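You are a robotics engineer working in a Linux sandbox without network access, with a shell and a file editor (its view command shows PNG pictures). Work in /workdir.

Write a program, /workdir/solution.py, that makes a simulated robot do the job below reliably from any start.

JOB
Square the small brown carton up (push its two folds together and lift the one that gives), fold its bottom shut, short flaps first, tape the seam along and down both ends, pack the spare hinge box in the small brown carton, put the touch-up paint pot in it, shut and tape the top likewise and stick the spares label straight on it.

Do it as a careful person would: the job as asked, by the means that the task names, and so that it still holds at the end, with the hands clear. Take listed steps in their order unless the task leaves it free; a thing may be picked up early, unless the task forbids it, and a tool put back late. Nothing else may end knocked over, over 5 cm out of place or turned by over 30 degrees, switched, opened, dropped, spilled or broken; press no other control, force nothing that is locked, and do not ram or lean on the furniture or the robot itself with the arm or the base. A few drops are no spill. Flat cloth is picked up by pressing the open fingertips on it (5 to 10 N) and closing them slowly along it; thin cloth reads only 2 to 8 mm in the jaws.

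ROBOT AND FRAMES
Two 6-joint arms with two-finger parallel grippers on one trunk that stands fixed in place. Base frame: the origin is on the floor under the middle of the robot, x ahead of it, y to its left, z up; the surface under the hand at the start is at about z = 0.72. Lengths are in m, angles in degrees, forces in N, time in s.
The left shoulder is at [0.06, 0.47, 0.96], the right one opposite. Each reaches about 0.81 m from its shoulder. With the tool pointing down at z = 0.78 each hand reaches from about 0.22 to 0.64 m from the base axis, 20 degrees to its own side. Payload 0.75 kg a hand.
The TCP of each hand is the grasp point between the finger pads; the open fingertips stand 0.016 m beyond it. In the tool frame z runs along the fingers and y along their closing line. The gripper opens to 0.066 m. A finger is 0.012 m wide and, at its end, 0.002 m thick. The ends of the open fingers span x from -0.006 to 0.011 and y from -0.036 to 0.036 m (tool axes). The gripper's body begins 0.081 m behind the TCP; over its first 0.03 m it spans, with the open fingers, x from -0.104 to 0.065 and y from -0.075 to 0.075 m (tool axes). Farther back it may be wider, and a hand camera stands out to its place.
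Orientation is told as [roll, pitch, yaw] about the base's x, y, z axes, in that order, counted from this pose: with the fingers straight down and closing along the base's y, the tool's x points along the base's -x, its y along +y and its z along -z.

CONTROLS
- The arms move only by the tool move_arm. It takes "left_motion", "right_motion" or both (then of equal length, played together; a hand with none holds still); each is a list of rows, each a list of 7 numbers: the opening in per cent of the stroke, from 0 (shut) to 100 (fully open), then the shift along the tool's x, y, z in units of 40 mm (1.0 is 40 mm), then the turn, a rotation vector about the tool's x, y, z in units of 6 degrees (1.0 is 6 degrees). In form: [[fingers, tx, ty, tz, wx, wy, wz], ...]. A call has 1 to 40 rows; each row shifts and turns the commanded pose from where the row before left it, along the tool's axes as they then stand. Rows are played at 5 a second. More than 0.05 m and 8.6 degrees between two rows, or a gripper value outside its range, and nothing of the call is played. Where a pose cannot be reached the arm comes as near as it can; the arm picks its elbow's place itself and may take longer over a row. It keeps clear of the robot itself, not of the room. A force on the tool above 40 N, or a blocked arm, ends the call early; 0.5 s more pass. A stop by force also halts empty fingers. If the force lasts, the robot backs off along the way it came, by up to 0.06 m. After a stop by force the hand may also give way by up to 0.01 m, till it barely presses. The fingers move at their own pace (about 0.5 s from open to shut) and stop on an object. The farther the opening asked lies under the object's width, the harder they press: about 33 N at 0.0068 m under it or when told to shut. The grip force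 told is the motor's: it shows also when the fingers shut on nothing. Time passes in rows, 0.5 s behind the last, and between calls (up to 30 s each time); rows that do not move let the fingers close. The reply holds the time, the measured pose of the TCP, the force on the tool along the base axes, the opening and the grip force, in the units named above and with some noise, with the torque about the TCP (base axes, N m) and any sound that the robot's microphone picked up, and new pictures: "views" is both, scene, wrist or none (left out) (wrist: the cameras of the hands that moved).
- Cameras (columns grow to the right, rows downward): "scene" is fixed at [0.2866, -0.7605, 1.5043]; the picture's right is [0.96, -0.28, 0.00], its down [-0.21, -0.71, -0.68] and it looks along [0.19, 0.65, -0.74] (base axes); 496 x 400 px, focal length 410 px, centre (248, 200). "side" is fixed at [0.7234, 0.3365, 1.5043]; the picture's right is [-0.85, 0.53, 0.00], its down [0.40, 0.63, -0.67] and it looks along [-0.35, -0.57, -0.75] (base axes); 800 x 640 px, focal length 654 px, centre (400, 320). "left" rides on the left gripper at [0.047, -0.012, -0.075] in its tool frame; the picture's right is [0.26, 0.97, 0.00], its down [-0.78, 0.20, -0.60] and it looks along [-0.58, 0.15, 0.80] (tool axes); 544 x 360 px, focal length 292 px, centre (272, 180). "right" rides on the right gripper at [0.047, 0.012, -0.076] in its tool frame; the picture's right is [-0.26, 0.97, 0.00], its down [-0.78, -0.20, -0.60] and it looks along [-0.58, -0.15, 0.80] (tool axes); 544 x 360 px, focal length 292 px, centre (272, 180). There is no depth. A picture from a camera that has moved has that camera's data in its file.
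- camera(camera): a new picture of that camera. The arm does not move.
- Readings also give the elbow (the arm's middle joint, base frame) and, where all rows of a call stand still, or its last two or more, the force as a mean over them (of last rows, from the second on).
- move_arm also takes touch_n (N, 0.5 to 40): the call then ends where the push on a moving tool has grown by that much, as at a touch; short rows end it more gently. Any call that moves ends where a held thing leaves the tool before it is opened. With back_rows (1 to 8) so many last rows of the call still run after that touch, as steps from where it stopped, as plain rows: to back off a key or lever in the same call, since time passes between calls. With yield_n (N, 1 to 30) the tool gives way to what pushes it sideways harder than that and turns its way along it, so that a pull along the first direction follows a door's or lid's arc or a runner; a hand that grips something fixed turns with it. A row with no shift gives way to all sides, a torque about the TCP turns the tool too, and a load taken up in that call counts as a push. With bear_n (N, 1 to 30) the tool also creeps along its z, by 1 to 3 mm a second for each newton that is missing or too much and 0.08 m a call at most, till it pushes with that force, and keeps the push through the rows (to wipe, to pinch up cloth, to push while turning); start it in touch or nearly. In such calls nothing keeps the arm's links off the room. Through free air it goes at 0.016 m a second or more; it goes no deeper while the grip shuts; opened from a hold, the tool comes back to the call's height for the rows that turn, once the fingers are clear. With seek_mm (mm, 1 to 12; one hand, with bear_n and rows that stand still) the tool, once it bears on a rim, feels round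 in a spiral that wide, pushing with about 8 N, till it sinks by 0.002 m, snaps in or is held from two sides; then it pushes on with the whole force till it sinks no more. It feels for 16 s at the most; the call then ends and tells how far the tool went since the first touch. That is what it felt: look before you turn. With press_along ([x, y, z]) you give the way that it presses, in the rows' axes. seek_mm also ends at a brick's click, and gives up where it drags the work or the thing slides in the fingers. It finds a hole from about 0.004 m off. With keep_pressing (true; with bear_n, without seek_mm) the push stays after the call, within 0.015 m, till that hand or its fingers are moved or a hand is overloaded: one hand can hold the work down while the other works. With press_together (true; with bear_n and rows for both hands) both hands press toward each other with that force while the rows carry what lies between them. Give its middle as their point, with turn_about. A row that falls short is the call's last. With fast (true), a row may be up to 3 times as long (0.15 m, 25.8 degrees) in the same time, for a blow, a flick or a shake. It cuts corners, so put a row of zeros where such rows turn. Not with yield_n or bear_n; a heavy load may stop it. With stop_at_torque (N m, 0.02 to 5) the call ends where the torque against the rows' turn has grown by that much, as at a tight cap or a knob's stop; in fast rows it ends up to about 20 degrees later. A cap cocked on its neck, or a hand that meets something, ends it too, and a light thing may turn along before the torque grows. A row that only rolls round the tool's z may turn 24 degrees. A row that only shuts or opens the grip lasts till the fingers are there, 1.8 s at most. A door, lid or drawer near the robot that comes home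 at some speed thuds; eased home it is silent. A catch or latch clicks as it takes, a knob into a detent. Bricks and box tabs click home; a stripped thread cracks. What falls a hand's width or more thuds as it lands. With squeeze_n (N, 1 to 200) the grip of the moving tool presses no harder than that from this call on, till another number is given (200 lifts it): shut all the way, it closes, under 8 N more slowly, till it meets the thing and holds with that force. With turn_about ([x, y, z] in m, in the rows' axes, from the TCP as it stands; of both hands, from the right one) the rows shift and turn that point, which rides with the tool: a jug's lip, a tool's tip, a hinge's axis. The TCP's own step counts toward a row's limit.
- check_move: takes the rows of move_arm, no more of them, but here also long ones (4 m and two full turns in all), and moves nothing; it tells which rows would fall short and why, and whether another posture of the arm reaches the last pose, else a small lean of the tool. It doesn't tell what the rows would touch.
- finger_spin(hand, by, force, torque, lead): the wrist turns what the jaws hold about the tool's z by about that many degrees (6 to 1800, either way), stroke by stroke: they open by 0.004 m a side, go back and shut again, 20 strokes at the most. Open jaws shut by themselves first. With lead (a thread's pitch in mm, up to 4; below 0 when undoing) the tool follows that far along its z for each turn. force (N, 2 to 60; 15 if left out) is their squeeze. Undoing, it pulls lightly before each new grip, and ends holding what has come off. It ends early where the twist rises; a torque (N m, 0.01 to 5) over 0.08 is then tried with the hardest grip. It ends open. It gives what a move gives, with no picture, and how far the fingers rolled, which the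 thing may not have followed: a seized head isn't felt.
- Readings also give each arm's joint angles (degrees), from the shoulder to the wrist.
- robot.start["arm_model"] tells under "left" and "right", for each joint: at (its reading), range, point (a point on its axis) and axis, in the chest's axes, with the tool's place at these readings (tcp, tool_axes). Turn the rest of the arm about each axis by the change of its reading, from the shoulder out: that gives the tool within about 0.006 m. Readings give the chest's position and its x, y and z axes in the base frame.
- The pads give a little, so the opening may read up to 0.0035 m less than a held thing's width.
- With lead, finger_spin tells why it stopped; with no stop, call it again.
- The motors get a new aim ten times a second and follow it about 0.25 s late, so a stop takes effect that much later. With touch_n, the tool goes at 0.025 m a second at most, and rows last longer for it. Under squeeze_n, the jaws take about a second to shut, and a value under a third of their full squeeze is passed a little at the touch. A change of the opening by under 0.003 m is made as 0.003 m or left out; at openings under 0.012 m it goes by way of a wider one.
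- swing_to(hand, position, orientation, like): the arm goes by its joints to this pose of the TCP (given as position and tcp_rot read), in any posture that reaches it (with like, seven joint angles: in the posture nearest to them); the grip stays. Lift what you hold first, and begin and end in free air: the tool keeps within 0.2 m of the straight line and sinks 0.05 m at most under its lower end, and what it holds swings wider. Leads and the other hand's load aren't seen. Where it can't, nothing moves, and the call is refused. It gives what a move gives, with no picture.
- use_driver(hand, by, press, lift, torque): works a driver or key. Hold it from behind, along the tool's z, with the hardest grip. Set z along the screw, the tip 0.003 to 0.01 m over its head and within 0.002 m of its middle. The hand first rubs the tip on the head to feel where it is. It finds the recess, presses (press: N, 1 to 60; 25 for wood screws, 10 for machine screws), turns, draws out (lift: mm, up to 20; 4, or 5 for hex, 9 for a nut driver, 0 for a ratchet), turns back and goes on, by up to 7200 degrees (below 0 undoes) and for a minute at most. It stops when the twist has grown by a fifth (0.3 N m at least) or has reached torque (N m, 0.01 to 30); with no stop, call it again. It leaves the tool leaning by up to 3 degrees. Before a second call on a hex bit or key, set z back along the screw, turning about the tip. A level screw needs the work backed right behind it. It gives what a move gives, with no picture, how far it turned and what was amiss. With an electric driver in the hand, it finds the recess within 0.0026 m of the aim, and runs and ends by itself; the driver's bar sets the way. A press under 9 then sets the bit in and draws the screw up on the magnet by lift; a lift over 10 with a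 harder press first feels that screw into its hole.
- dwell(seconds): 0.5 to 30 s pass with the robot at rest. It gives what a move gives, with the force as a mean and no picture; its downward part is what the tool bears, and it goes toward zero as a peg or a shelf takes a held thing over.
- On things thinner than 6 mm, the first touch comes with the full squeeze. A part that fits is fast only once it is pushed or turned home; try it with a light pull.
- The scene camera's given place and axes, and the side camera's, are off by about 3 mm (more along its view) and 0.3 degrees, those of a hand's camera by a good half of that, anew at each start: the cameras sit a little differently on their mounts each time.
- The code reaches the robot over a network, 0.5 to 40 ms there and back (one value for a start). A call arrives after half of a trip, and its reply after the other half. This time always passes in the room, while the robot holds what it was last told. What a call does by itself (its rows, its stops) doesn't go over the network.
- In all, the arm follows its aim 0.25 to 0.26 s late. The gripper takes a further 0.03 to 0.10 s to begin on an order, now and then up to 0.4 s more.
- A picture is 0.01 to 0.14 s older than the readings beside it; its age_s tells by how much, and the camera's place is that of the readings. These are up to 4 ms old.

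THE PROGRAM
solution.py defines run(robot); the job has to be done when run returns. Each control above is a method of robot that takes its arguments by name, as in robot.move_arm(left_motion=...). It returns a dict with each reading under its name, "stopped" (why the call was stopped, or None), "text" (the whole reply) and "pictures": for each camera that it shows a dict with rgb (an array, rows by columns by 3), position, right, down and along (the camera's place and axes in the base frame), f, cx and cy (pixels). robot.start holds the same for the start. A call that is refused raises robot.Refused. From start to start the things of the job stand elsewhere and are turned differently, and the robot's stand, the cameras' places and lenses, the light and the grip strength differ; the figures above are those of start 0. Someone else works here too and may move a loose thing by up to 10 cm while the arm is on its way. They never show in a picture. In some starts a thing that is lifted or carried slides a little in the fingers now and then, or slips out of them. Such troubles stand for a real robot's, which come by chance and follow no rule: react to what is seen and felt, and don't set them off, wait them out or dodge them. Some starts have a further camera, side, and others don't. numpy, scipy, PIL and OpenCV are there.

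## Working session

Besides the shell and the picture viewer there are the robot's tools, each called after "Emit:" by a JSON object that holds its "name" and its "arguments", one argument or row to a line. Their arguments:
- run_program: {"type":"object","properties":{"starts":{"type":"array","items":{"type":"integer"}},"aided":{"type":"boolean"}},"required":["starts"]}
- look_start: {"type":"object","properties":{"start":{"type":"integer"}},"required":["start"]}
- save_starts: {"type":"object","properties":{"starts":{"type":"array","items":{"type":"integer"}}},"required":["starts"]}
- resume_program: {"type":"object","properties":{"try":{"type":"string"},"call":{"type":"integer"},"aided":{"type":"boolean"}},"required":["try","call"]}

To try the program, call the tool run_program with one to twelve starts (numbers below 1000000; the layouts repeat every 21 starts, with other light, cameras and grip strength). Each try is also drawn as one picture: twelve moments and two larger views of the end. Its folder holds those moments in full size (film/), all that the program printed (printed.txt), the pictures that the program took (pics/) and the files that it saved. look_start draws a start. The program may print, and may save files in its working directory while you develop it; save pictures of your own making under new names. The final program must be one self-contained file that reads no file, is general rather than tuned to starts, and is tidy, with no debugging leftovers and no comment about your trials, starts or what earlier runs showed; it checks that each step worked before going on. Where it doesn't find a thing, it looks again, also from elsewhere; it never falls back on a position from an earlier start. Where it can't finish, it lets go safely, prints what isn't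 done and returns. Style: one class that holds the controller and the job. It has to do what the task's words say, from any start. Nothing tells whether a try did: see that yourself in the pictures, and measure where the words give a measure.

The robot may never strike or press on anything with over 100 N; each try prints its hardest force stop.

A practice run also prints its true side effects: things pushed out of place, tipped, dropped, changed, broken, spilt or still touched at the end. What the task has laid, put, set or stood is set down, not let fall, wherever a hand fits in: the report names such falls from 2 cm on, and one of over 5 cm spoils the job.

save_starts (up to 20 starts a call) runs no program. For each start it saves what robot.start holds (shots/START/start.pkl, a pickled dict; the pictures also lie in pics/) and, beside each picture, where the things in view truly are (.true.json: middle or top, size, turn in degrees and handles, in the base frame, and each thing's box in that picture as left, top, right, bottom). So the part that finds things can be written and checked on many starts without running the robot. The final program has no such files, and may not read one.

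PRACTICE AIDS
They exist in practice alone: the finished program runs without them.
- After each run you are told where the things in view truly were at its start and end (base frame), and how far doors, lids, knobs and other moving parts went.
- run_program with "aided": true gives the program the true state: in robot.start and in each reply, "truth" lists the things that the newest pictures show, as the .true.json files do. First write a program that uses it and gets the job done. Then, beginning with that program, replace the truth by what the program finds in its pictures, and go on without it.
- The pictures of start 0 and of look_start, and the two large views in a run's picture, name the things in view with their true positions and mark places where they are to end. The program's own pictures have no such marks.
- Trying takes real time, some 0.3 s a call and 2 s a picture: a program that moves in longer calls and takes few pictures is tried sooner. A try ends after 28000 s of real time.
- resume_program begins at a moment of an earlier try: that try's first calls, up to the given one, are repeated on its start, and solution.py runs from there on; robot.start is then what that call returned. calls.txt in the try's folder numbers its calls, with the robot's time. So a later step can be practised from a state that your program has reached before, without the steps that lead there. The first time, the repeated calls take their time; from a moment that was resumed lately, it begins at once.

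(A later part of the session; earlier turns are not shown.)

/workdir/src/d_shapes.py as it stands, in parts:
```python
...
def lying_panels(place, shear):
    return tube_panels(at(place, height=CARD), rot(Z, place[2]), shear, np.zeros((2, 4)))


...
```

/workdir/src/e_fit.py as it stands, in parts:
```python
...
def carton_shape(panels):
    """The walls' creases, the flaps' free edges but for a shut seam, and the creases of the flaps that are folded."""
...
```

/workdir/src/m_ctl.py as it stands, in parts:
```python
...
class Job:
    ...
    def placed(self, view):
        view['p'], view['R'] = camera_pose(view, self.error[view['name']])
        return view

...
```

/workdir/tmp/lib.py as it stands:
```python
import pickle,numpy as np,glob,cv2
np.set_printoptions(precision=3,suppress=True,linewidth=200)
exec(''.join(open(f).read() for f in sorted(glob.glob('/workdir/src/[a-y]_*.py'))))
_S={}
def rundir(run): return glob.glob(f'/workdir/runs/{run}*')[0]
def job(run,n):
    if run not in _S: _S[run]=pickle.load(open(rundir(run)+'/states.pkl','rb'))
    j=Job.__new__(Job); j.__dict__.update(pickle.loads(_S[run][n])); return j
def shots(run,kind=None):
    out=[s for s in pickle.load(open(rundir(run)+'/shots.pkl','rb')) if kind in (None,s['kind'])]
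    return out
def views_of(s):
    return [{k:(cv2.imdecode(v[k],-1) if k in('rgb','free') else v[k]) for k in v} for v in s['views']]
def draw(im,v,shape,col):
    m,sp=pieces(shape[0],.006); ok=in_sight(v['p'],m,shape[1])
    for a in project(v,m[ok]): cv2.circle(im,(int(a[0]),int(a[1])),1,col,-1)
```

```bash
cd /workdir && cat src/d_shapes.py; sed -n 1,272p src/e_fit.py
```

```text
# ------------------------------------------------------------------ the carton

# A place on the table is (x, y, heading). The lying carton's is the middle of the wall that it lies on,
# heading from its bottom to its top; the standing carton's is its middle, heading along its seam.
LONG, SHORT, WALL, CARD, FLAP = 0.24, 0.17, 0.101, 0.0035, 0.085
END = LONG / 2 + CARD
# How high the walls reach when the carton stands on its open flaps, and on its shut bottom.
HIGH_RIM, LOW_RIM = 0.1865, 0.103


def axes(place):
    a = vec(cosd(place[2]), sind(place[2]), 0)
    return a, np.cross(Z, a)


def at(place, along=0.0, across=0.0, height=0.0):
    a, b = axes(place)
    return vec(place[0], place[1], TABLE + height) + a * along + b * across


def moved(place, along=0.0, across=0.0):
    return vec(*at(place, along, across)[:2], place[2])


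def tube_panels(middle, R, shear, flaps):
    """The carton's walls and flaps as (corner, side, side), in the middle of the card's thickness.

    R's x runs along the tube, its y along the first long wall, its z from that wall's middle into the tube.
    flaps: for both ends, how far each wall's flap is folded in.
    """
    slant = vec(0, -cosd(shear), sind(shear)) * SHORT
    corners = [Y * LONG / 2, -Y * LONG / 2, -Y * LONG / 2 + slant, Y * LONG / 2 + slant]
    panels = []
    for k in range(4):
        start, side = corners[k], corners[(k + 1) % 4] - corners[k]
        run = unit(side)
        out = np.cross(X, run)
        start = start + out * CARD / 2
        panels.append((start - X * WALL / 2, side, X * WALL))
        for end, folds in zip((-1, 1), flaps):
            hinge = start + run * 0.001 + X * end * (WALL / 2 - CARD * (k % 2))
            panels.append((hinge, side - run * 0.002, (X * end * cosd(folds[k]) - out * sind(folds[k])) * FLAP))
    panels = np.array(panels) @ R.T
    panels[:, 0] += middle
    return panels


def lying_panels(place, shear):
    return tube_panels(at(place, height=CARD), rot(Z, place[2]), shear, np.zeros((2, 4)))


def standing_panels(place, rim, flaps, shear=90.0):
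    """flaps: how far the upper ones are folded in; the right, near, left and far one."""
    a, b = axes(place)
    middle = at(place, SHORT / 2 * cosd(shear), -SHORT / 2 * sind(shear), rim - WALL / 2)
    return tube_panels(middle, frame(b, x=Z), shear, (np.full(4, 90.0 if rim < WALL + FLAP / 2 else 0.0), flaps))


def balls_on(panels, radius=0.002):
    """Small balls all over some panels."""
    grid = np.array([(1, u, v) for u in np.linspace(0, 1, 6) for v in (0, 0.5, 1)])
    points = (grid @ panels).reshape(-1, 3)
    return np.column_stack([points, np.full(len(points), radius)])


# ------------------------------------------------------------------ hand poses

def fingertip(point, R, x=0.0, y=0.0):
    """The pose that puts the fingers' end, at (x, y) in the tool's axes, on a point."""
    return point - R @ vec(x, y, TIP), R


def leaning(toward, tilt):
    """Tool axes for a hand that points down and leans toward a side, its camera on that side."""
    return frame(-Z * cosd(tilt) - unit(toward) * sind(tilt), x=toward)


def shifted(pose, step):
    return pose[0] + step, pose[1]


def backed(pose, by):
    return shifted(pose, -pose[1][:, 2] * by)


def both(poses, change, *arguments):
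    return {hand: change(pose, *arguments) for hand, pose in poses.items()}


def ways(*stops):
    """Each hand's list of poses, from a list of {hand: pose}."""
    return {hand: [stop[hand] for stop in stops] for hand in stops[0]}


def places_between(start, end, n):
    return [start + (end - start) * k / n for k in range(n + 1)]


def balls_at(pose, opening=0.066):
    return placed_balls(pose, hand_balls(opening))


# The ways in which the contents may come to rest, and their sizes then. The fingers close on the second.
SIZES = {'box': (0.085, 0.052, 0.042), 'box on its side': (0.085, 0.042, 0.052),
         'box on its end': (0.042, 0.052, 0.085),
         'pot': (0.05, 0.051, 0.056), 'pot on its side': (0.056, 0.05, 0.052)}
# The things as blocks (middle, size) in the axes of their places.
BULK = {
    **{lie: [((0, 0, size[2] / 2), size)] for lie, size in SIZES.items()},
    'gun': [((0, 0, 0.029), (0.1, 0.108, 0.058)), ((0.079, -0.044, 0.029), (0.08, 0.055, 0.058)),
            ((-0.121, -0.027, 0.025), (0.137, 0.022, 0.05))],
    'feeder': [((0, 0.0264, 0.0375), (0.12, 0.118, 0.075)), ((0, -0.045, 0.075), (0.076, 0.026, 0.004))],
    'leaflet': [((0, 0.0125 * k, 0.033 + 0.066 * k), (0.42, 0.193 - 0.025 * k, 0.066)) for k in range(4)],
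}


# The tape gun's axes, from the middle of its roll: x away from its handle, y away from its roller, z up as it lies.
GUN_HEIGHT = 0.029
ROLLER, ROLLER_RADIUS = vec(0.105, -0.059, 0), 0.013
GUN_GRASP = vec(-0.082, -0.027, -0.006), frame([sind(38), 0, -cosd(38)], y=-Y)
HANDLE = np.array([(x, y, 0.0165) for x, y in ((-0.125, -0.037), (-0.06, -0.037), (-0.06, -0.017), (-0.125, -0.017))])
GUN_BALLS = np.array([(0, 0, 0, 0.06), (0.105, -0.059, 0, 0.03), (0.064, -0.039, 0, 0.03),
                      (-0.166, -0.027, 0, 0.025), (-0.096, -0.027, 0, 0.025)])
NOTHING = np.zeros((0, 4))


def compose(outer, inner):
    return outer[0] + outer[1] @ inner[0], outer[1] @ inner[1]


def inverse(pose):
    return -pose[1].T @ pose[0], pose[1].T


def placed_balls(pose, balls):
    return np.column_stack([pose[0] + balls[:, :3] @ pose[1].T, balls[:, 3]])


def gun_at(place, along, height, slope):
    """The gun's pose with its roller over the seam, its body rising by slope degrees from the near end."""
    a = axes(place)[0]
    x, y = a * cosd(slope) - Z * sind(slope), a * sind(slope) + Z * cosd(slope)
    R = np.column_stack([x, y, np.cross(x, y)])
    return at(place, along, 0, height) - R @ ROLLER, R


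# ------------------------------------------------------------------ fitting shapes to pictures

# A shape is (edges, panels): the segments that show as edges, and the parallelograms that may hide them.
TURNS = 12
CHANNELS = np.array([(1 / 3, 1 / 3, 1 / 3), (1.5, -1.5, 0), (0, 1, -1)], np.float32)


def edge_maps(view, level):
    """For each direction, how much more like a straight edge each pixel is than its surroundings.
    The picture is halved level times."""
    if ('edges', level) not in view:
        rgb, free = view['rgb'].astype(np.float32), cv2.erode(view['free'], np.ones((5, 5)))
        for _ in range(level):
            rgb, free = cv2.pyrDown(rgb), free[::2, ::2]
        smooth = cv2.GaussianBlur(cv2.transform(np.log(rgb + 20), CHANNELS), (0, 0), 0.6)
        gx, gy = cv2.Sobel(smooth, -1, 1, 0), cv2.Sobel(smooth, -1, 0, 1)
        v, u = np.mgrid[-5:6, -5:6]
        maps = []
        for k in range(TURNS):
            c, s = float(cosd(180 * k / TURNS)), float(sind(180 * k / TURNS))
            streak = np.exp(-((u * c + v * s) / 3.8) ** 2 - ((v * c - u * s) / 0.8) ** 2)
            across = cv2.filter2D(gy * c - gx * s, -1, streak / streak.sum())
            maps.append(cv2.GaussianBlur(cv2.transform(across * across, np.ones((1, 3))), (0, 0), 1.2))
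        strongest = np.max(maps, axis=0)
        scale = cv2.dilate(strongest, np.ones((5, 5))) + 8 * np.percentile(strongest[free > 0], 30) + 1e-4
        maps = [m / scale for m in maps]
        maps = np.array([(m - cv2.blur(m, (15, 15))) * free * 127 for m in maps]).astype(np.int8)
        view['edges', level] = np.pad(maps, ((0, 0), (1, 1), (1, 1))), np.pad(free, 1)
    return view['edges', level]


def pieces(edges, length):
    """The edges cut into pieces: their middles, and their spans from end to end."""
    spans = edges[:, 1] - edges[:, 0]
    counts = np.maximum(np.round(np.linalg.norm(spans, axis=1) / length), 1).astype(int)
    which = np.repeat(np.arange(len(edges)), counts)
    share = (np.arange(len(which)) - (np.cumsum(counts) - counts)[which] + 0.5) / counts[which]
    return edges[which, 0] + spans[which] * share[:, None], spans[which] / counts[which, None]


def in_sight(eye, points, panels):
    """Which points no panel hides from an eye."""
    normals = np.cross(panels[:, 1], panels[:, 2])
    normals /= np.linalg.norm(normals, axis=1, keepdims=True)
    own_axes = np.linalg.inv(np.stack([panels[:, 1], panels[:, 2], normals], axis=1))
    start, ends = (eye - panels[:, :1]) @ own_axes, (points - panels[:, :1]) @ own_axes
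    behind = (start[..., 2] * ends[..., 2] < 0) & (np.abs(ends[..., 2]) > 0.0015)
    hits = start + (ends - start) * (start[..., 2] / np.where(behind, start[..., 2] - ends[..., 2], 1))[..., None]
    return ~(behind & (np.abs(hits[..., :2] - 0.5).max(-1) < 0.5)).any(0)


def support(views, shape, shifts, blur):
    """How well the pictures show a shape's edges, within about blur metres, at each of some shifts;
    and how much of the edges is in view there."""
    edges, panels = shape
    scores, amounts = np.zeros(len(shifts)), np.zeros(len(shifts))
    for view in views:
        pixel = np.percentile(np.linalg.norm(edges - view['p'], axis=2), 20) / view['f']
        middles, spans = pieces(edges, max(8 * pixel, 1.5 * blur))
        seen = in_sight(view['p'], middles, panels) & ((middles - view['p']) @ view['R'][:, 2] > 0.03)
        if not seen.any():
            continue
        points = middles[seen]
        runs = project(view, points + spans[seen] / 2) - project(view, points - spans[seen] / 2)
        turns = np.round(np.arctan2(runs[:, 1], runs[:, 0]) / np.pi * TURNS).astype(int) % TURNS
        weights = np.float32(np.minimum(np.hypot(*runs.T), 20))
        level = int(np.clip(np.round(np.log2(blur / pixel / 2.6)), 0, 3))
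        maps, free = edge_maps(view, level)
        d = np.float32((points - view['p']) @ view['R']) + np.float32(shifts @ view['R'])[:, None]
        zoom = np.float32(view['f'] / 2 ** level) / np.maximum(d[..., 2], 0.01)
        u, v = (np.clip(d[..., k] * zoom + np.float32(view['c'][k] / 2 ** level + 1.5), 0, free.shape[1 - k] - 1)
                .astype(np.int32) for k in (0, 1))
        scores += maps[turns, v, u] @ weights / 127
        amounts += free[v, u] @ weights
    return scores, amounts


def fit(views, shape_of, guess, spans, steps, plane=(X, Y)):
    """The numbers within guess +- spans at which a shape fits the pictures best, and how well: 1 is perfect.
    The first two numbers shift the shape along the plane's axes."""
    def scan(centre, spans, steps):
        ranges = [np.arange(-round(span / step), round(span / step) + 1) * step for span, step in zip(spans, steps)]
        shifts, found = np.array(list(itertools.product(*ranges[:2]))), []
        for rest in itertools.product(*ranges[2:]):
            scores, amounts = support(views, shape_of(centre + (0, 0, *rest)), shifts @ np.array(plane), steps[0])
            k = scores.argmax()
            found.append((scores[k], centre + (*shifts[k], *rest), scores[k] / (amounts[k] + 100)))
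        return sorted(found, key=lambda one: -one[0])

    def refined(one, fractions):
        for fraction in fractions:
            one = scan(one[1], steps * fraction * (2, 2, *[1] * (len(steps) - 2)), steps * fraction)[0]
        return one

    steps, starts = np.array(steps, float), []
    for one in scan(np.array(guess, float), spans, steps):
        if len(starts) < 4 and all((np.abs(one[1] - other[1]) > 1.5 * steps).any() for other in starts):
            starts.append(one)
    best = max((refined(one, (1 / 2, 1 / 3)) for one in starts), key=lambda one: one[0])
    return refined(best, (1 / 4, 1 / 8, 1 / 8))[1:]


def rims(panels):
    """The four edges of each panel: the one at its corner and first side, the opposite one, and the two others."""
    corners = np.array([(1, 0, 0), (1, 1, 0), (1, 0, 1), (1, 1, 1)]) @ panels
    return corners[:, [(0, 1), (2, 3), (0, 2), (1, 3)]]


def carton_shape(panels):
    """The walls' creases, the flaps' free edges but for a shut seam, and the creases of the flaps that are folded."""
    edges = rims(panels).reshape(4, 3, 4, 2, 3)
    walls, flaps = panels[::3], panels.reshape(4, 3, 3, 3)[:, 1:]
    folded = np.abs(np.einsum('ki,kfi->kf', walls[:, 2], flaps[:, :, 2])) < WALL * FLAP * cosd(20)
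    seam = folded[0] & folded[2] & np.array([True, False, True, False])[:, None]
    showing = edges[:, 0, 2], edges[:, 1:, 2:].reshape(-1, 2, 3), edges[:, 1:, 1][~seam], edges[:, 1:, 0][folded]
    return np.vstack(showing), panels


def flap_fold(views, place, rim, flaps, shear, k):
    """How far the standing carton's upper flap k is folded in, and how well its edges show."""
    def trial(fold, blur):
        panels = standing_panels(place, rim, np.where(np.arange(4) == k, fold, flaps), shear)
        scores, amounts = support(views, (rims(panels[[3 * k + 2]])[0, 1:], panels), np.zeros((1, 3)), blur)
        return scores[0], fold, scores[0] / (amounts[0] + 100)
    rough = max(trial(fold, 0.005) for fold in range(-21, 140 if k % 2 else 100, 3))[1]
    return max(trial(fold, 0.002) for fold in range(rough - 3, rough + 4))[1:]


def cuboid(middle, size):
    corner, sides = np.array(middle) - np.array(size) / 2, np.diag(size)
    panels = np.array([(corner + far * sides[k], sides[k - 1], sides[k - 2]) for k in range(3) for far in (0, 1)])
    return rims(panels)[:, :2].reshape(-1, 2, 3), panels


def drum(x, y, radius, *heights, n=24):
    """An upright cylinder with a circle at each of the heights."""
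    ring = np.array([(x + radius * cosd(a), y + radius * sind(a), 0) for a in np.linspace(0, 360, n + 1)])
    low, high = Z * (min(heights) - 0.001), Z * max(heights)
    edges = [(a + Z * height, b + Z * height) for a, b in zip(ring, ring[1:]) for height in heights]
    ring = ring[::n // 12]
    panels = [(a + low, b - a, high - low) for a, b in zip(ring, ring[1:])]
    panels += [(a + high, b - a, c - a) for a, b, c in zip(ring, ring[1:], ring[7:])]
    return np.array(edges), np.array(panels)


def joined(*shapes):
    return tuple(np.vstack(parts) for parts in zip(*shapes))


def posed(shape, pose):
    panels = shape[1] @ pose[1].T
    panels[:, 0] += pose[0]
    return shape[0] @ pose[1].T + pose[0], panels


def sheet_of(corner, side, other_side):
    panels = np.array([(corner, side, other_side)])
    return rims(panels)[0], panels


# The things in the axes of their places, from the table up. The pot on its side heads toward its lid.
POT = joined(drum(0, 0, 0.026, 0.043, 0.056), drum(0, 0, 0.024, 0))
POT_FLANKS = np.array([[(0, y, 0), (0, y, 0.056)] for y in (-0.025, 0.025)]), np.zeros((0, 3, 3))
SHAPES = {
    **{lie: cuboid(*BULK[lie][0]) for lie in SIZES if lie.startswith('box')},
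    'pot': POT,
    'pot on its side': posed(joined(POT, POT_FLANKS), (vec(-0.028, 0, 0.0255), rot(Y, 90))),
    'gun': joined(drum(0, 0, 0.054, 0.006, 0.054, n=48), drum(0, 0, 0.0375, 0.054),
                  sheet_of((-0.1865, -0.037, 0.046), X * 0.123, Y * 0.02), drum(0.104, -0.06, 0.012, 0.056, n=12)),
    'feeder': joined(sheet_of((-0.038, -0.057, 0.075), X * 0.076, Y * 0.114),
                     cuboid((0, 0.028, 0.036), (0.11, 0.11, 0.072))),
    'leaflet': sheet_of((-0.21, -0.0965, 0.002), X * 0.42, vec(0, 0.134, 0.263)),
}
LABEL = sheet_of((-0.057, -0.038, 0), X * 0.114, Y * 0.076)
THINGS = ('box', 'pot', 'gun', 'feeder', 'leaflet')
# How far a thing may be turned: at first, and between two looks; and in what steps that is tried.
TURNED = {'box': (90, 90, 15), 'box on its side': (90, 90, 15), 'box on its end': (90, 90, 15), 'pot': (0, 0, 1),
          'pot on its side': (180, 180, 20), 'gun': (180, 48, 8), 'feeder': (180, 48, 12), 'leaflet': (48, 0, 4)}
ALL_OVER, MOVED = ((0.56, -0.26), (0.3, 0.54)), (0.132, 0.132)


def shape_at(lie, place):
    return posed(SHAPES[lie], (at(place), rot(Z, place[2])))


def fit_thing(lie, views, near=None, walls=None):
    """Where a thing shows best in some pictures, and how well: anywhere on the table, near a place,
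    or on the floor of a carton with these walls."""
    def inside(place):
        return joined(posed(shape_at(lie, place), (Z * 0.005, np.eye(3))), (np.zeros((0, 2, 3)), walls))

    first, later, step = TURNED[lie]
    if walls is not None:
        return fit(views, inside, near, (0.1, 0.1, first), (0.012, 0.012, step))
    guess, spans = ((*ALL_OVER[0], -90), (*ALL_OVER[1], first)) if near is None else (near, (*MOVED, later))
    return fit(views, lambda place: shape_at(lie, place), guess, spans, (0.012, 0.012, step))


def red_outline(view):
    """The pixels round the largest red patch of a picture, but for those on its border or round a highlight."""
    red, green, blue = np.moveaxis(np.log(cv2.GaussianBlur(view['rgb'].astype(np.float32), (0, 0), 1.2) + 12), 2, 0)
    mask = cv2.morphologyEx(np.uint8(red - green - np.abs(green - blue) > 0.38), cv2.MORPH_OPEN, np.ones((15, 15)))
    outlines = cv2.findContours(mask, cv2.RETR_EXTERNAL, cv2.CHAIN_APPROX_NONE)[0]
    outline = max(outlines, key=cv2.contourArea, default=np.zeros((1, 1, 2), np.int32))
    hull = cv2.convexHull(outline)
    return np.array([(u, v) for u, v in outline[:, 0].tolist()
                     if 0 < v < len(mask) - 1 and cv2.pointPolygonTest(hull, (u, v), True) < 7]).reshape(-1, 2)


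def snapped(view, pixels, normals, reach):
    """Pixels moved along their normals, by up to reach, onto the steepest step in the picture."""
    offsets, rgb = np.arange(-reach, reach + 0.1, 0.25), cv2.GaussianBlur(view['rgb'].astype(np.float32), (0, 0), 0.8)
    lines = [(pixels + normals[:, ::-1] * (-aside, aside))[:, None] + normals[:, None] * offsets[:, None]
             for aside in (-3, -1.5, 0, 1.5, 3)]
    profiles = sum(cv2.remap(rgb, np.float32(line), None, cv2.INTER_CUBIC) for line in lines)
    k = np.linalg.norm(profiles[:, 4:] - profiles[:, :-4], axis=2).argmax(1) + 2
    return (pixels + normals * offsets[k, None])[(k > 2) & (k < len(offsets) - 3)]


def gun_in_hand(view, tool, before):
    """The gun's pose in the tool's axes, from its red handle between the fingers; or None.
    It may have slid, and have sunk about the closing line from its pose before."""
    def in_hand(x):
        return compose((vec(x[0], x[3], x[1]), rot(Y, -x[2])), inverse(GUN_GRASP))

    def beyond(x):
        """How far each pixel of the outline lies outside the handle's sides and end, and their normals."""
        p, R = compose(tool, in_hand(x))
        corners = project(view, p + HANDLE @ R.T)
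        normals = np.array([unit((b - a)[::-1] * (-1, 1)) for a, b in zip(corners, corners[1:])])
        return np.einsum('pki,ki->pk', outline[:, None] - corners[:3], normals), normals

    def misses(x):
        return np.concatenate([beyond(x)[0].max(1), x / spread])

    sunk = min(0.5 - np.degrees(log_rot(before[1] @ GUN_GRASP[1]))[1], 17)
    bounds = (-1, -1, sunk, -1), (1, 1, 19, 1)
    outline, x, spread = red_outline(view), vec(0, 0, sunk + 1, 0), vec(0.01, 0.01, 10, 0.002)
    for scales, reach in (((20, 4, 1.5), 6), ((2, 0.7), 3), ((2, 0.7), 0)):
        for scale in scales:
            x = least_squares(misses, x, bounds=bounds, x_scale=spread, loss='cauchy', f_scale=scale).x
        out, normals = beyond(x)
        if np.sum(np.abs(out.max(1)) < 3) < 150:
            return None
        if reach:
            normals, straight = normals[out.argmax(1)], np.sort(out, axis=1)[:, 1] < -12
            outline = snapped(view, (outline - normals * out.max(1)[:, None])[straight], normals[straight], reach)
    return in_hand(x)


def colour_at(view, points, panels):
    """The middling colour of some points in a picture, as logarithms; not a number unless most are in view."""
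    pixels = np.round(project(view, points)).astype(int)
    seen = in_sight(view['p'], points, panels) & (pixels >= 0).all(1) & (pixels < view['free'].shape[::-1]).all(1)
    u, v = pixels[seen].T
    colours = view['rgb'][v, u][view['free'][v, u] > 0]
    return np.log(np.median(colours, axis=0) + 4) if len(colours) > 0.6 * len(points) else np.full(3, np.nan)


def tape_shows(views, pose, panels):
    """How much more orange a face of the carton is on both sides of the seam than farther from it.
    The pose lies on the seam, with its y across it and its z out of the face."""
    patch = np.array([(x, y, 0) for x in (-0.004, 0, 0.004) for y in (-0.002, 0, 0.002)])
    gains = [0.0]
    for view in views:
        if pose[1][:, 2] @ unit(view['p'] - pose[0]) > 0.2:
            orange = np.array([colour_at(view, pose[0] + (patch + Y * y) @ pose[1].T, panels) @ (1, 0, -1)
                               for y in (-0.007, 0.007, -0.055, 0.055)])
            gains.append(orange[:2].min() - np.fmin(*orange[2:]))
    return np.nanmax(gains)
```

```bash
cd /workdir && python3 - <<'E'
exec(open('tmp/lib.py').read())
S=[s for s in shots('103_start70038') ]
print([(s['kind'],s.get('n'),len(s['views'])) for s in S][-16:]); print(S[-1].keys())
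s=[s for s in S if s['kind']=='gun' or 'thing' in s['kind']]
k=[x for x in S if x.get('n')==554] or s[-12:]
V=views_of(k[0]); print({kk:vv for kk,vv in k[0].items() if kk!='views'}.keys())
ims=[cv2.resize(v['rgb'],(680,450)) for v in V if v['name']!='scene']
cv2.imwrite('tmp/m.png',np.hstack(ims)[:,:,::-1])
print([t for t in (k[0].get('truth') or []) ][:3] if isinstance(k[0].get('truth'),list) else k[0].get('truth',{}).get('red tape gun'))
E
cat dev/dev.py | head -120
```

```text
[('gun', 567, 11), ('carton', 576, 3), ('gun', 581, 3), ('gun', 594, 11), ('carton', 603, 3), ('gun', 608, 3), ('gun', 621, 11), ('carton', 630, 3), ('gun', 635, 3), ('gun', 648, 11), ('carton', 657, 3), ('gun', 662, 3), ('gun', 675, 11), ('carton', 684, 3), ('gun', 689, 3), ('gun', 702, 11)]
dict_keys(['kind', 'n', 'views', 'T', 'state'])
dict_keys(['kind', 'n', 'T', 'state'])
None


import pickle, base64, traceback, copy, time
np.set_printoptions(precision=3,suppress=True,linewidth=200)
NAMES=dict(box='spare hinge box',pot='touch-up paint pot',gun='red tape gun',feeder='spares label',leaflet='carton leaflet')
def I(v,k=1): return '['+' '.join(str(int(round(x*k))) for x in v)+']'
def PL(p): return I((p[0]*1000,p[1]*1000,*p[2:]))
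QS=[]
_fit,_flap_fold,_tape_shows=fit,flap_fold,tape_shows
def fit(*a,**k):
    r=_fit(*a,**k); QS.append(r[1]); return r
FF=[]
def flap_fold(*a):
    r=_flap_fold(*a); FF.append(f'{a[-1]}:{r[0]}/{r[1]*100:.0f}'); return r
SO=[]; FT=[]; _fit_thing=fit_thing
def fit_thing(lie,views,near=None,walls=None):
    if not views or DRY: return near,0
    r=_fit_thing(lie,views,near,walls); FT.append(f'{r[1]*100:.0f}'); return r
DRY=[]
def tape_shows(*a):
    r=_tape_shows(*a); SO.append(r); return r
class Dev(Job):
    def __init__(s,robot):
        s.T={}; s.n=0; s.states={}; s.shots=[]; s.trace=open('trace.txt','w'); s.dry=type(robot).__name__=='R'; s.stage=0; DRY.extend([1]*s.dry)
        Job.__init__(s,robot)
        if STATE: s.__dict__.update(min((pickle.loads(base64.b64decode(x)) for x in STATE),key=lambda d:abs(d.get('time',0)-robot.start['time_s'])*(('time' in d))+sum(np.abs(d['goal'][h]-s.joints(h)).sum() for h in HANDS)+100*norm(vec(*d['T']['C']['centre'])-next((vec(*t['centre']) for t in robot.start.get('truth',[]) if t['name']=='small brown carton'),vec(*d['T']['C']['centre'])))))
        s.truth(robot.start); s.aided=bool(robot.start.get('truth'))
    def note_(s,*a,loud=False):
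        print(f'#{s.n}',*a,file=s.trace,flush=True)
        if loud: print(f'#{s.n}',*a)
    def truth(s,r):
        for t in r.get('truth') or []: s.T[t['name'].replace('small brown carton','C')]=t
    def snap(s): s.states[s.n]=pickle.dumps({k:v for k,v in s.__dict__.items() if k not in('robot','reply','states','views','shots','trace','dry','aided')})
    def where(s,n=1):
        f=[f for f in traceback.extract_stack() if f.name not in('call','play','move','shift','travel','swing','settle','fingers','look','where','look_at','<listcomp>','see_carton','roll_to','bear_on','pick_out','let_go','take_route','send')]
        return ' '.join(f'{g.name}:{g.lineno}' for g in f[-n:])
    def call(s,control,**kw):
        r=Job.call(s,control,**kw); s.n+=1; s.time=s.reply['time_s']; s.truth(r)
        if r['stopped']: s.note_('STOP',s.where(),r['stopped'][:90],loud='fold_short' not in s.where() or 'left the tool' not in r['stopped'])
        for l in r['text'].split('\n'):
            if 'joints allow' in l: pass
            elif l.split(':')[0] not in KNOWN and not l.startswith(('left_','right_','stopped')):
                s.note_('TEXT',s.where(),l[:140],loud='rip' not in l and 'snap' not in l)
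        if control=='move_arm' and not s.dry:
            e=lambda h:h[0].upper()+I(s.pose(h)[0]-s.aim(h)[0],1000)+I(s.force(h)) if h+'_motion' in kw else ''
            s.note_(s.where(),s.brief(),*map(e,HANDS),s.extra())
        s.snap(); return r
    def roomiest(s,best,bulk,*a):
        p=Job.roomiest(s,best,bulk,*a); f=traceback.extract_stack()[-2]; s.note_('room',f.name,PL(p),I([s.gap([b]) for b in bulk(p)],1000)); return p
    def brief(s):
        T=s.T; C=T.get('C')
        if not C or 'C left wall' not in T: return ''
        return f"C{I(C['centre'],1000)} {C['yaw']:.0f} t{C['tilt']:.0f} w{T['C left wall']['now']:.0f}"
    def play(s,*a,**k):
        ok=Job.play(s,*a,**k); s.snap()
        if s.dry:
            for h,qs in a[0].items():
                if len(qs) and min(q[2] for q in qs)<52 and 'survey' not in s.where(): print('WARN q3',h,round(min(q[2] for q in qs)),s.where())
        return ok
    def persist(s,step,*a):
        s.stage+=1; s.note_('STEP',step.__name__,*a,f"t={s.reply['time_s']:.0f}")
        def logged(*a):
            try: return step(*a)
            except Mishap as e:
                s.note_('RECOVER',[f'{f.name}:{f.lineno}' for f in traceback.extract_tb(e.__traceback__)[1:]],s.brief(),loud=True); raise
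        return Job.persist(s,logged,*a)
    def recover(s):
        if s.dry: raise RuntimeError('dry mishap')
        Job.recover(s)
    def keep(s,kind,views,**more):
        if s.dry: return
        V=[{k:(cv2.imencode('.png',v[k])[1] if k in('rgb','free') else v[k]) for k in v if k!='features' and k[0]!='edges'} for v in views]
        st={k:copy.deepcopy(s.__dict__.get(k)) for k in('place','shear','lying','rim','flaps','things','error')}
        s.shots.append(dict(kind=kind,n=s.n,views=V,T=copy.deepcopy(s.T),state=st,**more))
    def true_thing(s,name):
        t=s.T[NAMES[name]]; p=vec(*t['centre'][:2],t['yaw']); return moved(p,.036,.009) if name=='gun' else p
    def thing_err(s,name,place):
        if NAMES[name] not in s.T: return np.zeros(3)
        e=place-s.true_thing(name); e[2]=wrap(e[2],dict(box=180,pot=1).get(name,360)); return e
    def true_carton(s):
        T=s.T; C=T['C']; shear=T['C left wall']['now']
        if C['tilt']<30 or C['tilt']>150: return dict(lying=True,place=vec(*C['centre'][:2],wrap(C['yaw']+90)),shear=shear)
        g=lambda k:vec(*T['C '+k]['centre']); l,r=g('left wall'),g('right wall'); m=(l+r)/2
        a=(r-l)*vec(1,1,0); sign=1 if a[0]-a[1]>0 else -1; a=a*sign
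        up='bottom' if g('back bottom flap')[2]>g('back top flap')[2] else 'top'
        side=lambda k:(g('back wall')-m)@np.cross(Z,a)>0
        order=['back' if not side(0) else 'front','left' if sign>0 else 'right','back' if side(0) else 'front','right' if sign>0 else 'left']
        return dict(lying=False,place=vec(*m[:2],heading(a)),shear=shear,rim=HIGH_RIM if m[2]>.82 else LOW_RIM,flaps=vec(*[T[f'C {k} {up} flap']['now'] for k in order]))
    def calibrate(s,views):
        n=Job.calibrate(s,views); s.keep('survey',views); s.note_('cal',n,*[s.error[h][6:12].round(1) for h in HANDS]); return n
    def see_all(s):
        if s.dry:
            s.survey(); s.__dict__.update(s.true_carton()); s.note_carton()
            for n in NAMES:
                if NAMES[n] in s.T: s.note(n,s.true_thing(n))
            s.note_table()
            return
        Job.see_all(s); s.snap()
        if s.aided: s.note_('all',PL(s.place-s.true_carton()['place']),*[n+PL(s.thing_err(n,p)) for n,p in sorted(s.things.items())],loud=True)
    def find_flat_carton(s,views):
        z=s.error['left'][14]; ok=Job.find_flat_carton(s,views); s.note_('level',round(s.error['left'][14]-z,1),I(QS,100)); return ok
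    def fit_carton(s,views,spans):
        if s.dry: return vec(*s.place,s.shear),1
        if spans[0]<.03 or spans[0]>.2: s.keep('carton',views)
        x,q=Job.fit_carton(s,views,spans); s.cq=s.__dict__.get('cq',[])[-2:]+[q]; return x,q
    def see_carton(s,*hands,**k):
        guess=s.place; s.cq=[]; FF.clear(); Job.see_carton(s,*hands,**k); s.snap()
        if s.dry: return
        out=['see',s.where(),PL(s.place),round(s.shear),'off',PL(s.place-guess),'q',I(s.cq,100),*FF]; loud=False
        if s.aided:
            t=s.true_carton(); e=s.place-t['place']; out+=['err',PL(e),round(t['shear']),I(t.get('flaps',[]))]
            loud=norm(e[:2])>.012 or abs(e[2])>3 or (s.lying and abs(s.shear-t['shear'])>4) or len(s.cq)>2 or norm((s.place-guess)[:2])>.03
            if not s.lying and not t['lying'] and np.abs(np.minimum(s.flaps,90)-np.minimum(t['flaps'],90)).max()>10: loud=True
        s.note_(*out,loud=loud)
    def pick_out(s,name,views,near,*a):
        if s.dry: return True
        s.keep(name,views); FT.clear(); ok=Job.pick_out(s,name,views,near,*a); e=s.thing_err(name,s.things[name]); t=s.T.get(NAMES[name],{})
        s.note_('thing',s.where(2),s.lie[name],len(views),*FT,'err'+PL(e),f"t{t.get('tilt')}",loud=not ok or s.lie[name]!=name or s.aided and (norm(e[:2])>.013 or abs(e[2])>5)); s.snap()
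        return ok
    def still_there(s,name,hand):
```

View /workdir/tmp/m.png

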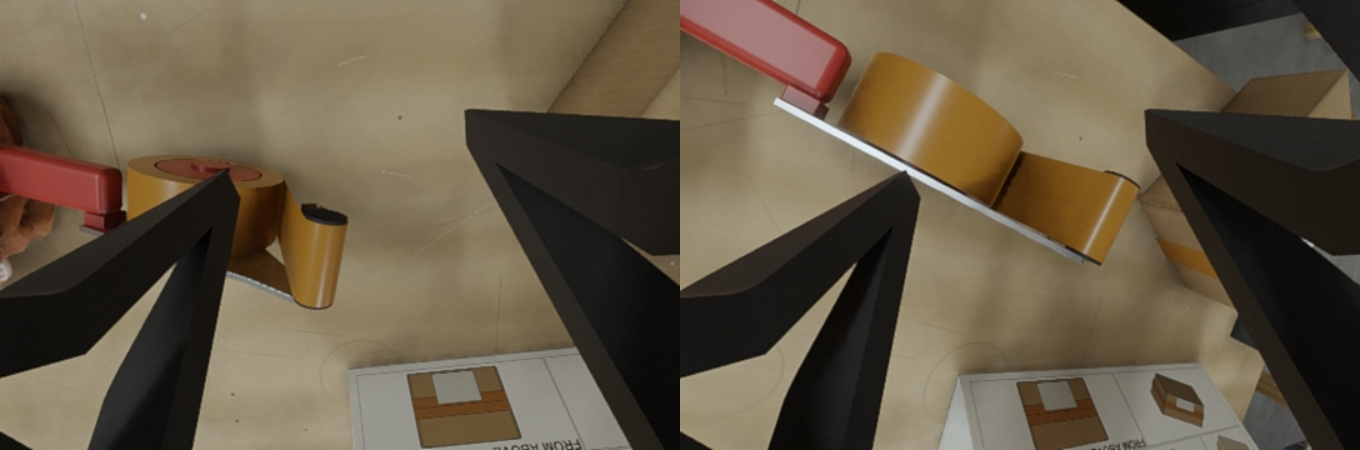

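```bash
cd /workdir && grep -l "gun has slipped" runs/*/printed.txt | tr '\n' ' '; echo; grep -h "STOP.*\(gun\|put_back\|tape_\)" runs/*/trace.txt | cut -c1-80; for r in 098_start50009 098_start50015; do grep -n -i "left the tool" runs/$r/calls.txt | cut -c1-160 | tail -2; done; grep "level\|cal " runs/103_start70030/trace.txt; grep -h "level" runs/10[13]*/trace.txt | cut -c1-50 | tr '\n' ';'; python3 - <<'E'
exec(open('tmp/lib.py').read())
s=[x for x in shots('103_start70038') if x['n']==554][0]; print(s['T']['red tape gun'])
s=shots('103_start70030','survey')[0]; V=views_of(s); 
j=job('103_start70030',25)
ims=[]
for v in V:
    j.placed(v); im=v['rgb'].copy(); draw(im,v,carton_shape(lying_panels(j.place,2)),(255,0,0)); ims.append(cv2.resize(im,(400,265)))
cv2.imwrite('tmp/m.png',np.vstack([np.hstack(ims[k:k+4]) for k in range(0,16,4)])[:,:,::-1])
E
```

```text
runs/075_start0/printed.txt runs/076_start0/printed.txt runs/077_start0/printed.txt runs/079_start12/printed.txt runs/084_start17/printed.txt runs/089_start472/printed.txt runs/091_start670/printed.txt runs/094_start1018/printed.txt runs/094_start1020/printed.txt runs/097_start3003/printed.txt runs/098_start50009/printed.txt runs/098_start50015/printed.txt runs/103_start70037/printed.txt runs/103_start70038/printed.txt 
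#303 STOP put_back:1716 stopped in row 31 (right hand): the held thing left the 
#197 STOP grasp_gun:1718 stopped in row 7 (right hand): the held thing left the 
#465 STOP put_back:1757 stopped in row 7 (right hand): the held thing left the t
#239 STOP put_back:1771 stopped in row 7 (right hand): the held thing left the t
#196 STOP grasp_gun:1788 stopped in row 8 (right hand): the held thing left the 
#188 STOP grasp_gun:1824 stopped in row 6 (right hand): the held thing left the 
#239 STOP put_back:1861 stopped in row 13 (right hand): the held thing left the 
#193 STOP grasp_gun:1826 stopped in row 5 (right hand): the held thing left the 
#489 STOP put_back:1863 stopped in row 5 (right hand): the held thing left the t
#487 STOP put_back:1864 stopped in row 5 (right hand): the held thing left the t
#236 STOP grasp_gun:1839 stopped in row 11 (right hand): the held thing left the
#470 STOP grasp_gun:1848 stopped in row 5 (right hand): the held thing left the 
#469 STOP put_back:1885 stopped in row 39 (right hand): the held thing left the 
#25 cal 3955 [ 0.2  0.1  0.3  0.5 -1.3 -1. ] [ 0.1 -0.1  0.4 -1.3  1.5 -3.2]
#25 level 0.5 [16 16]
#25 level -2.3 [26 27];#25 level -1.1 [27 28];#25 level -2.8 [24 24];#25 level -2.5 [28 28];#25 level -1.8 [27 28];#25 level -1.1 [26 26];#25 level -1.8 [30 30];#25 level -0.8 [24 24];#25 level -2.3 [26 27];#25 level -0.3 [28 28];#25 level -0.5 [26 26];#25 level -2.3 [27 27];#25 level -1.8 [26 27];#25 level -0.2 [29 30];#25 level 0.5 [16 16];#25 level -3.8 [23 24];#25 level -4.0 [27 27];#25 level -1.6 [26 26];#25 level -2.6 [27 28];#25 level -3.7 [28 28];#25 level -2.8 [27 27];#25 level -3.0 [30 30];#25 level -0.6 [27 27];#25 level -1.8 [28 28];{'name': 'red tape gun', 'centre': [0.436, -0.536, 0.774], 'size': [0.307, 0.125, 0.058], 'yaw': 77.0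, 'tilt': 90, 'foot_top_z': [0.674, 0.874], 'handles': [[0.414, -0.629, 0.767]]}
```

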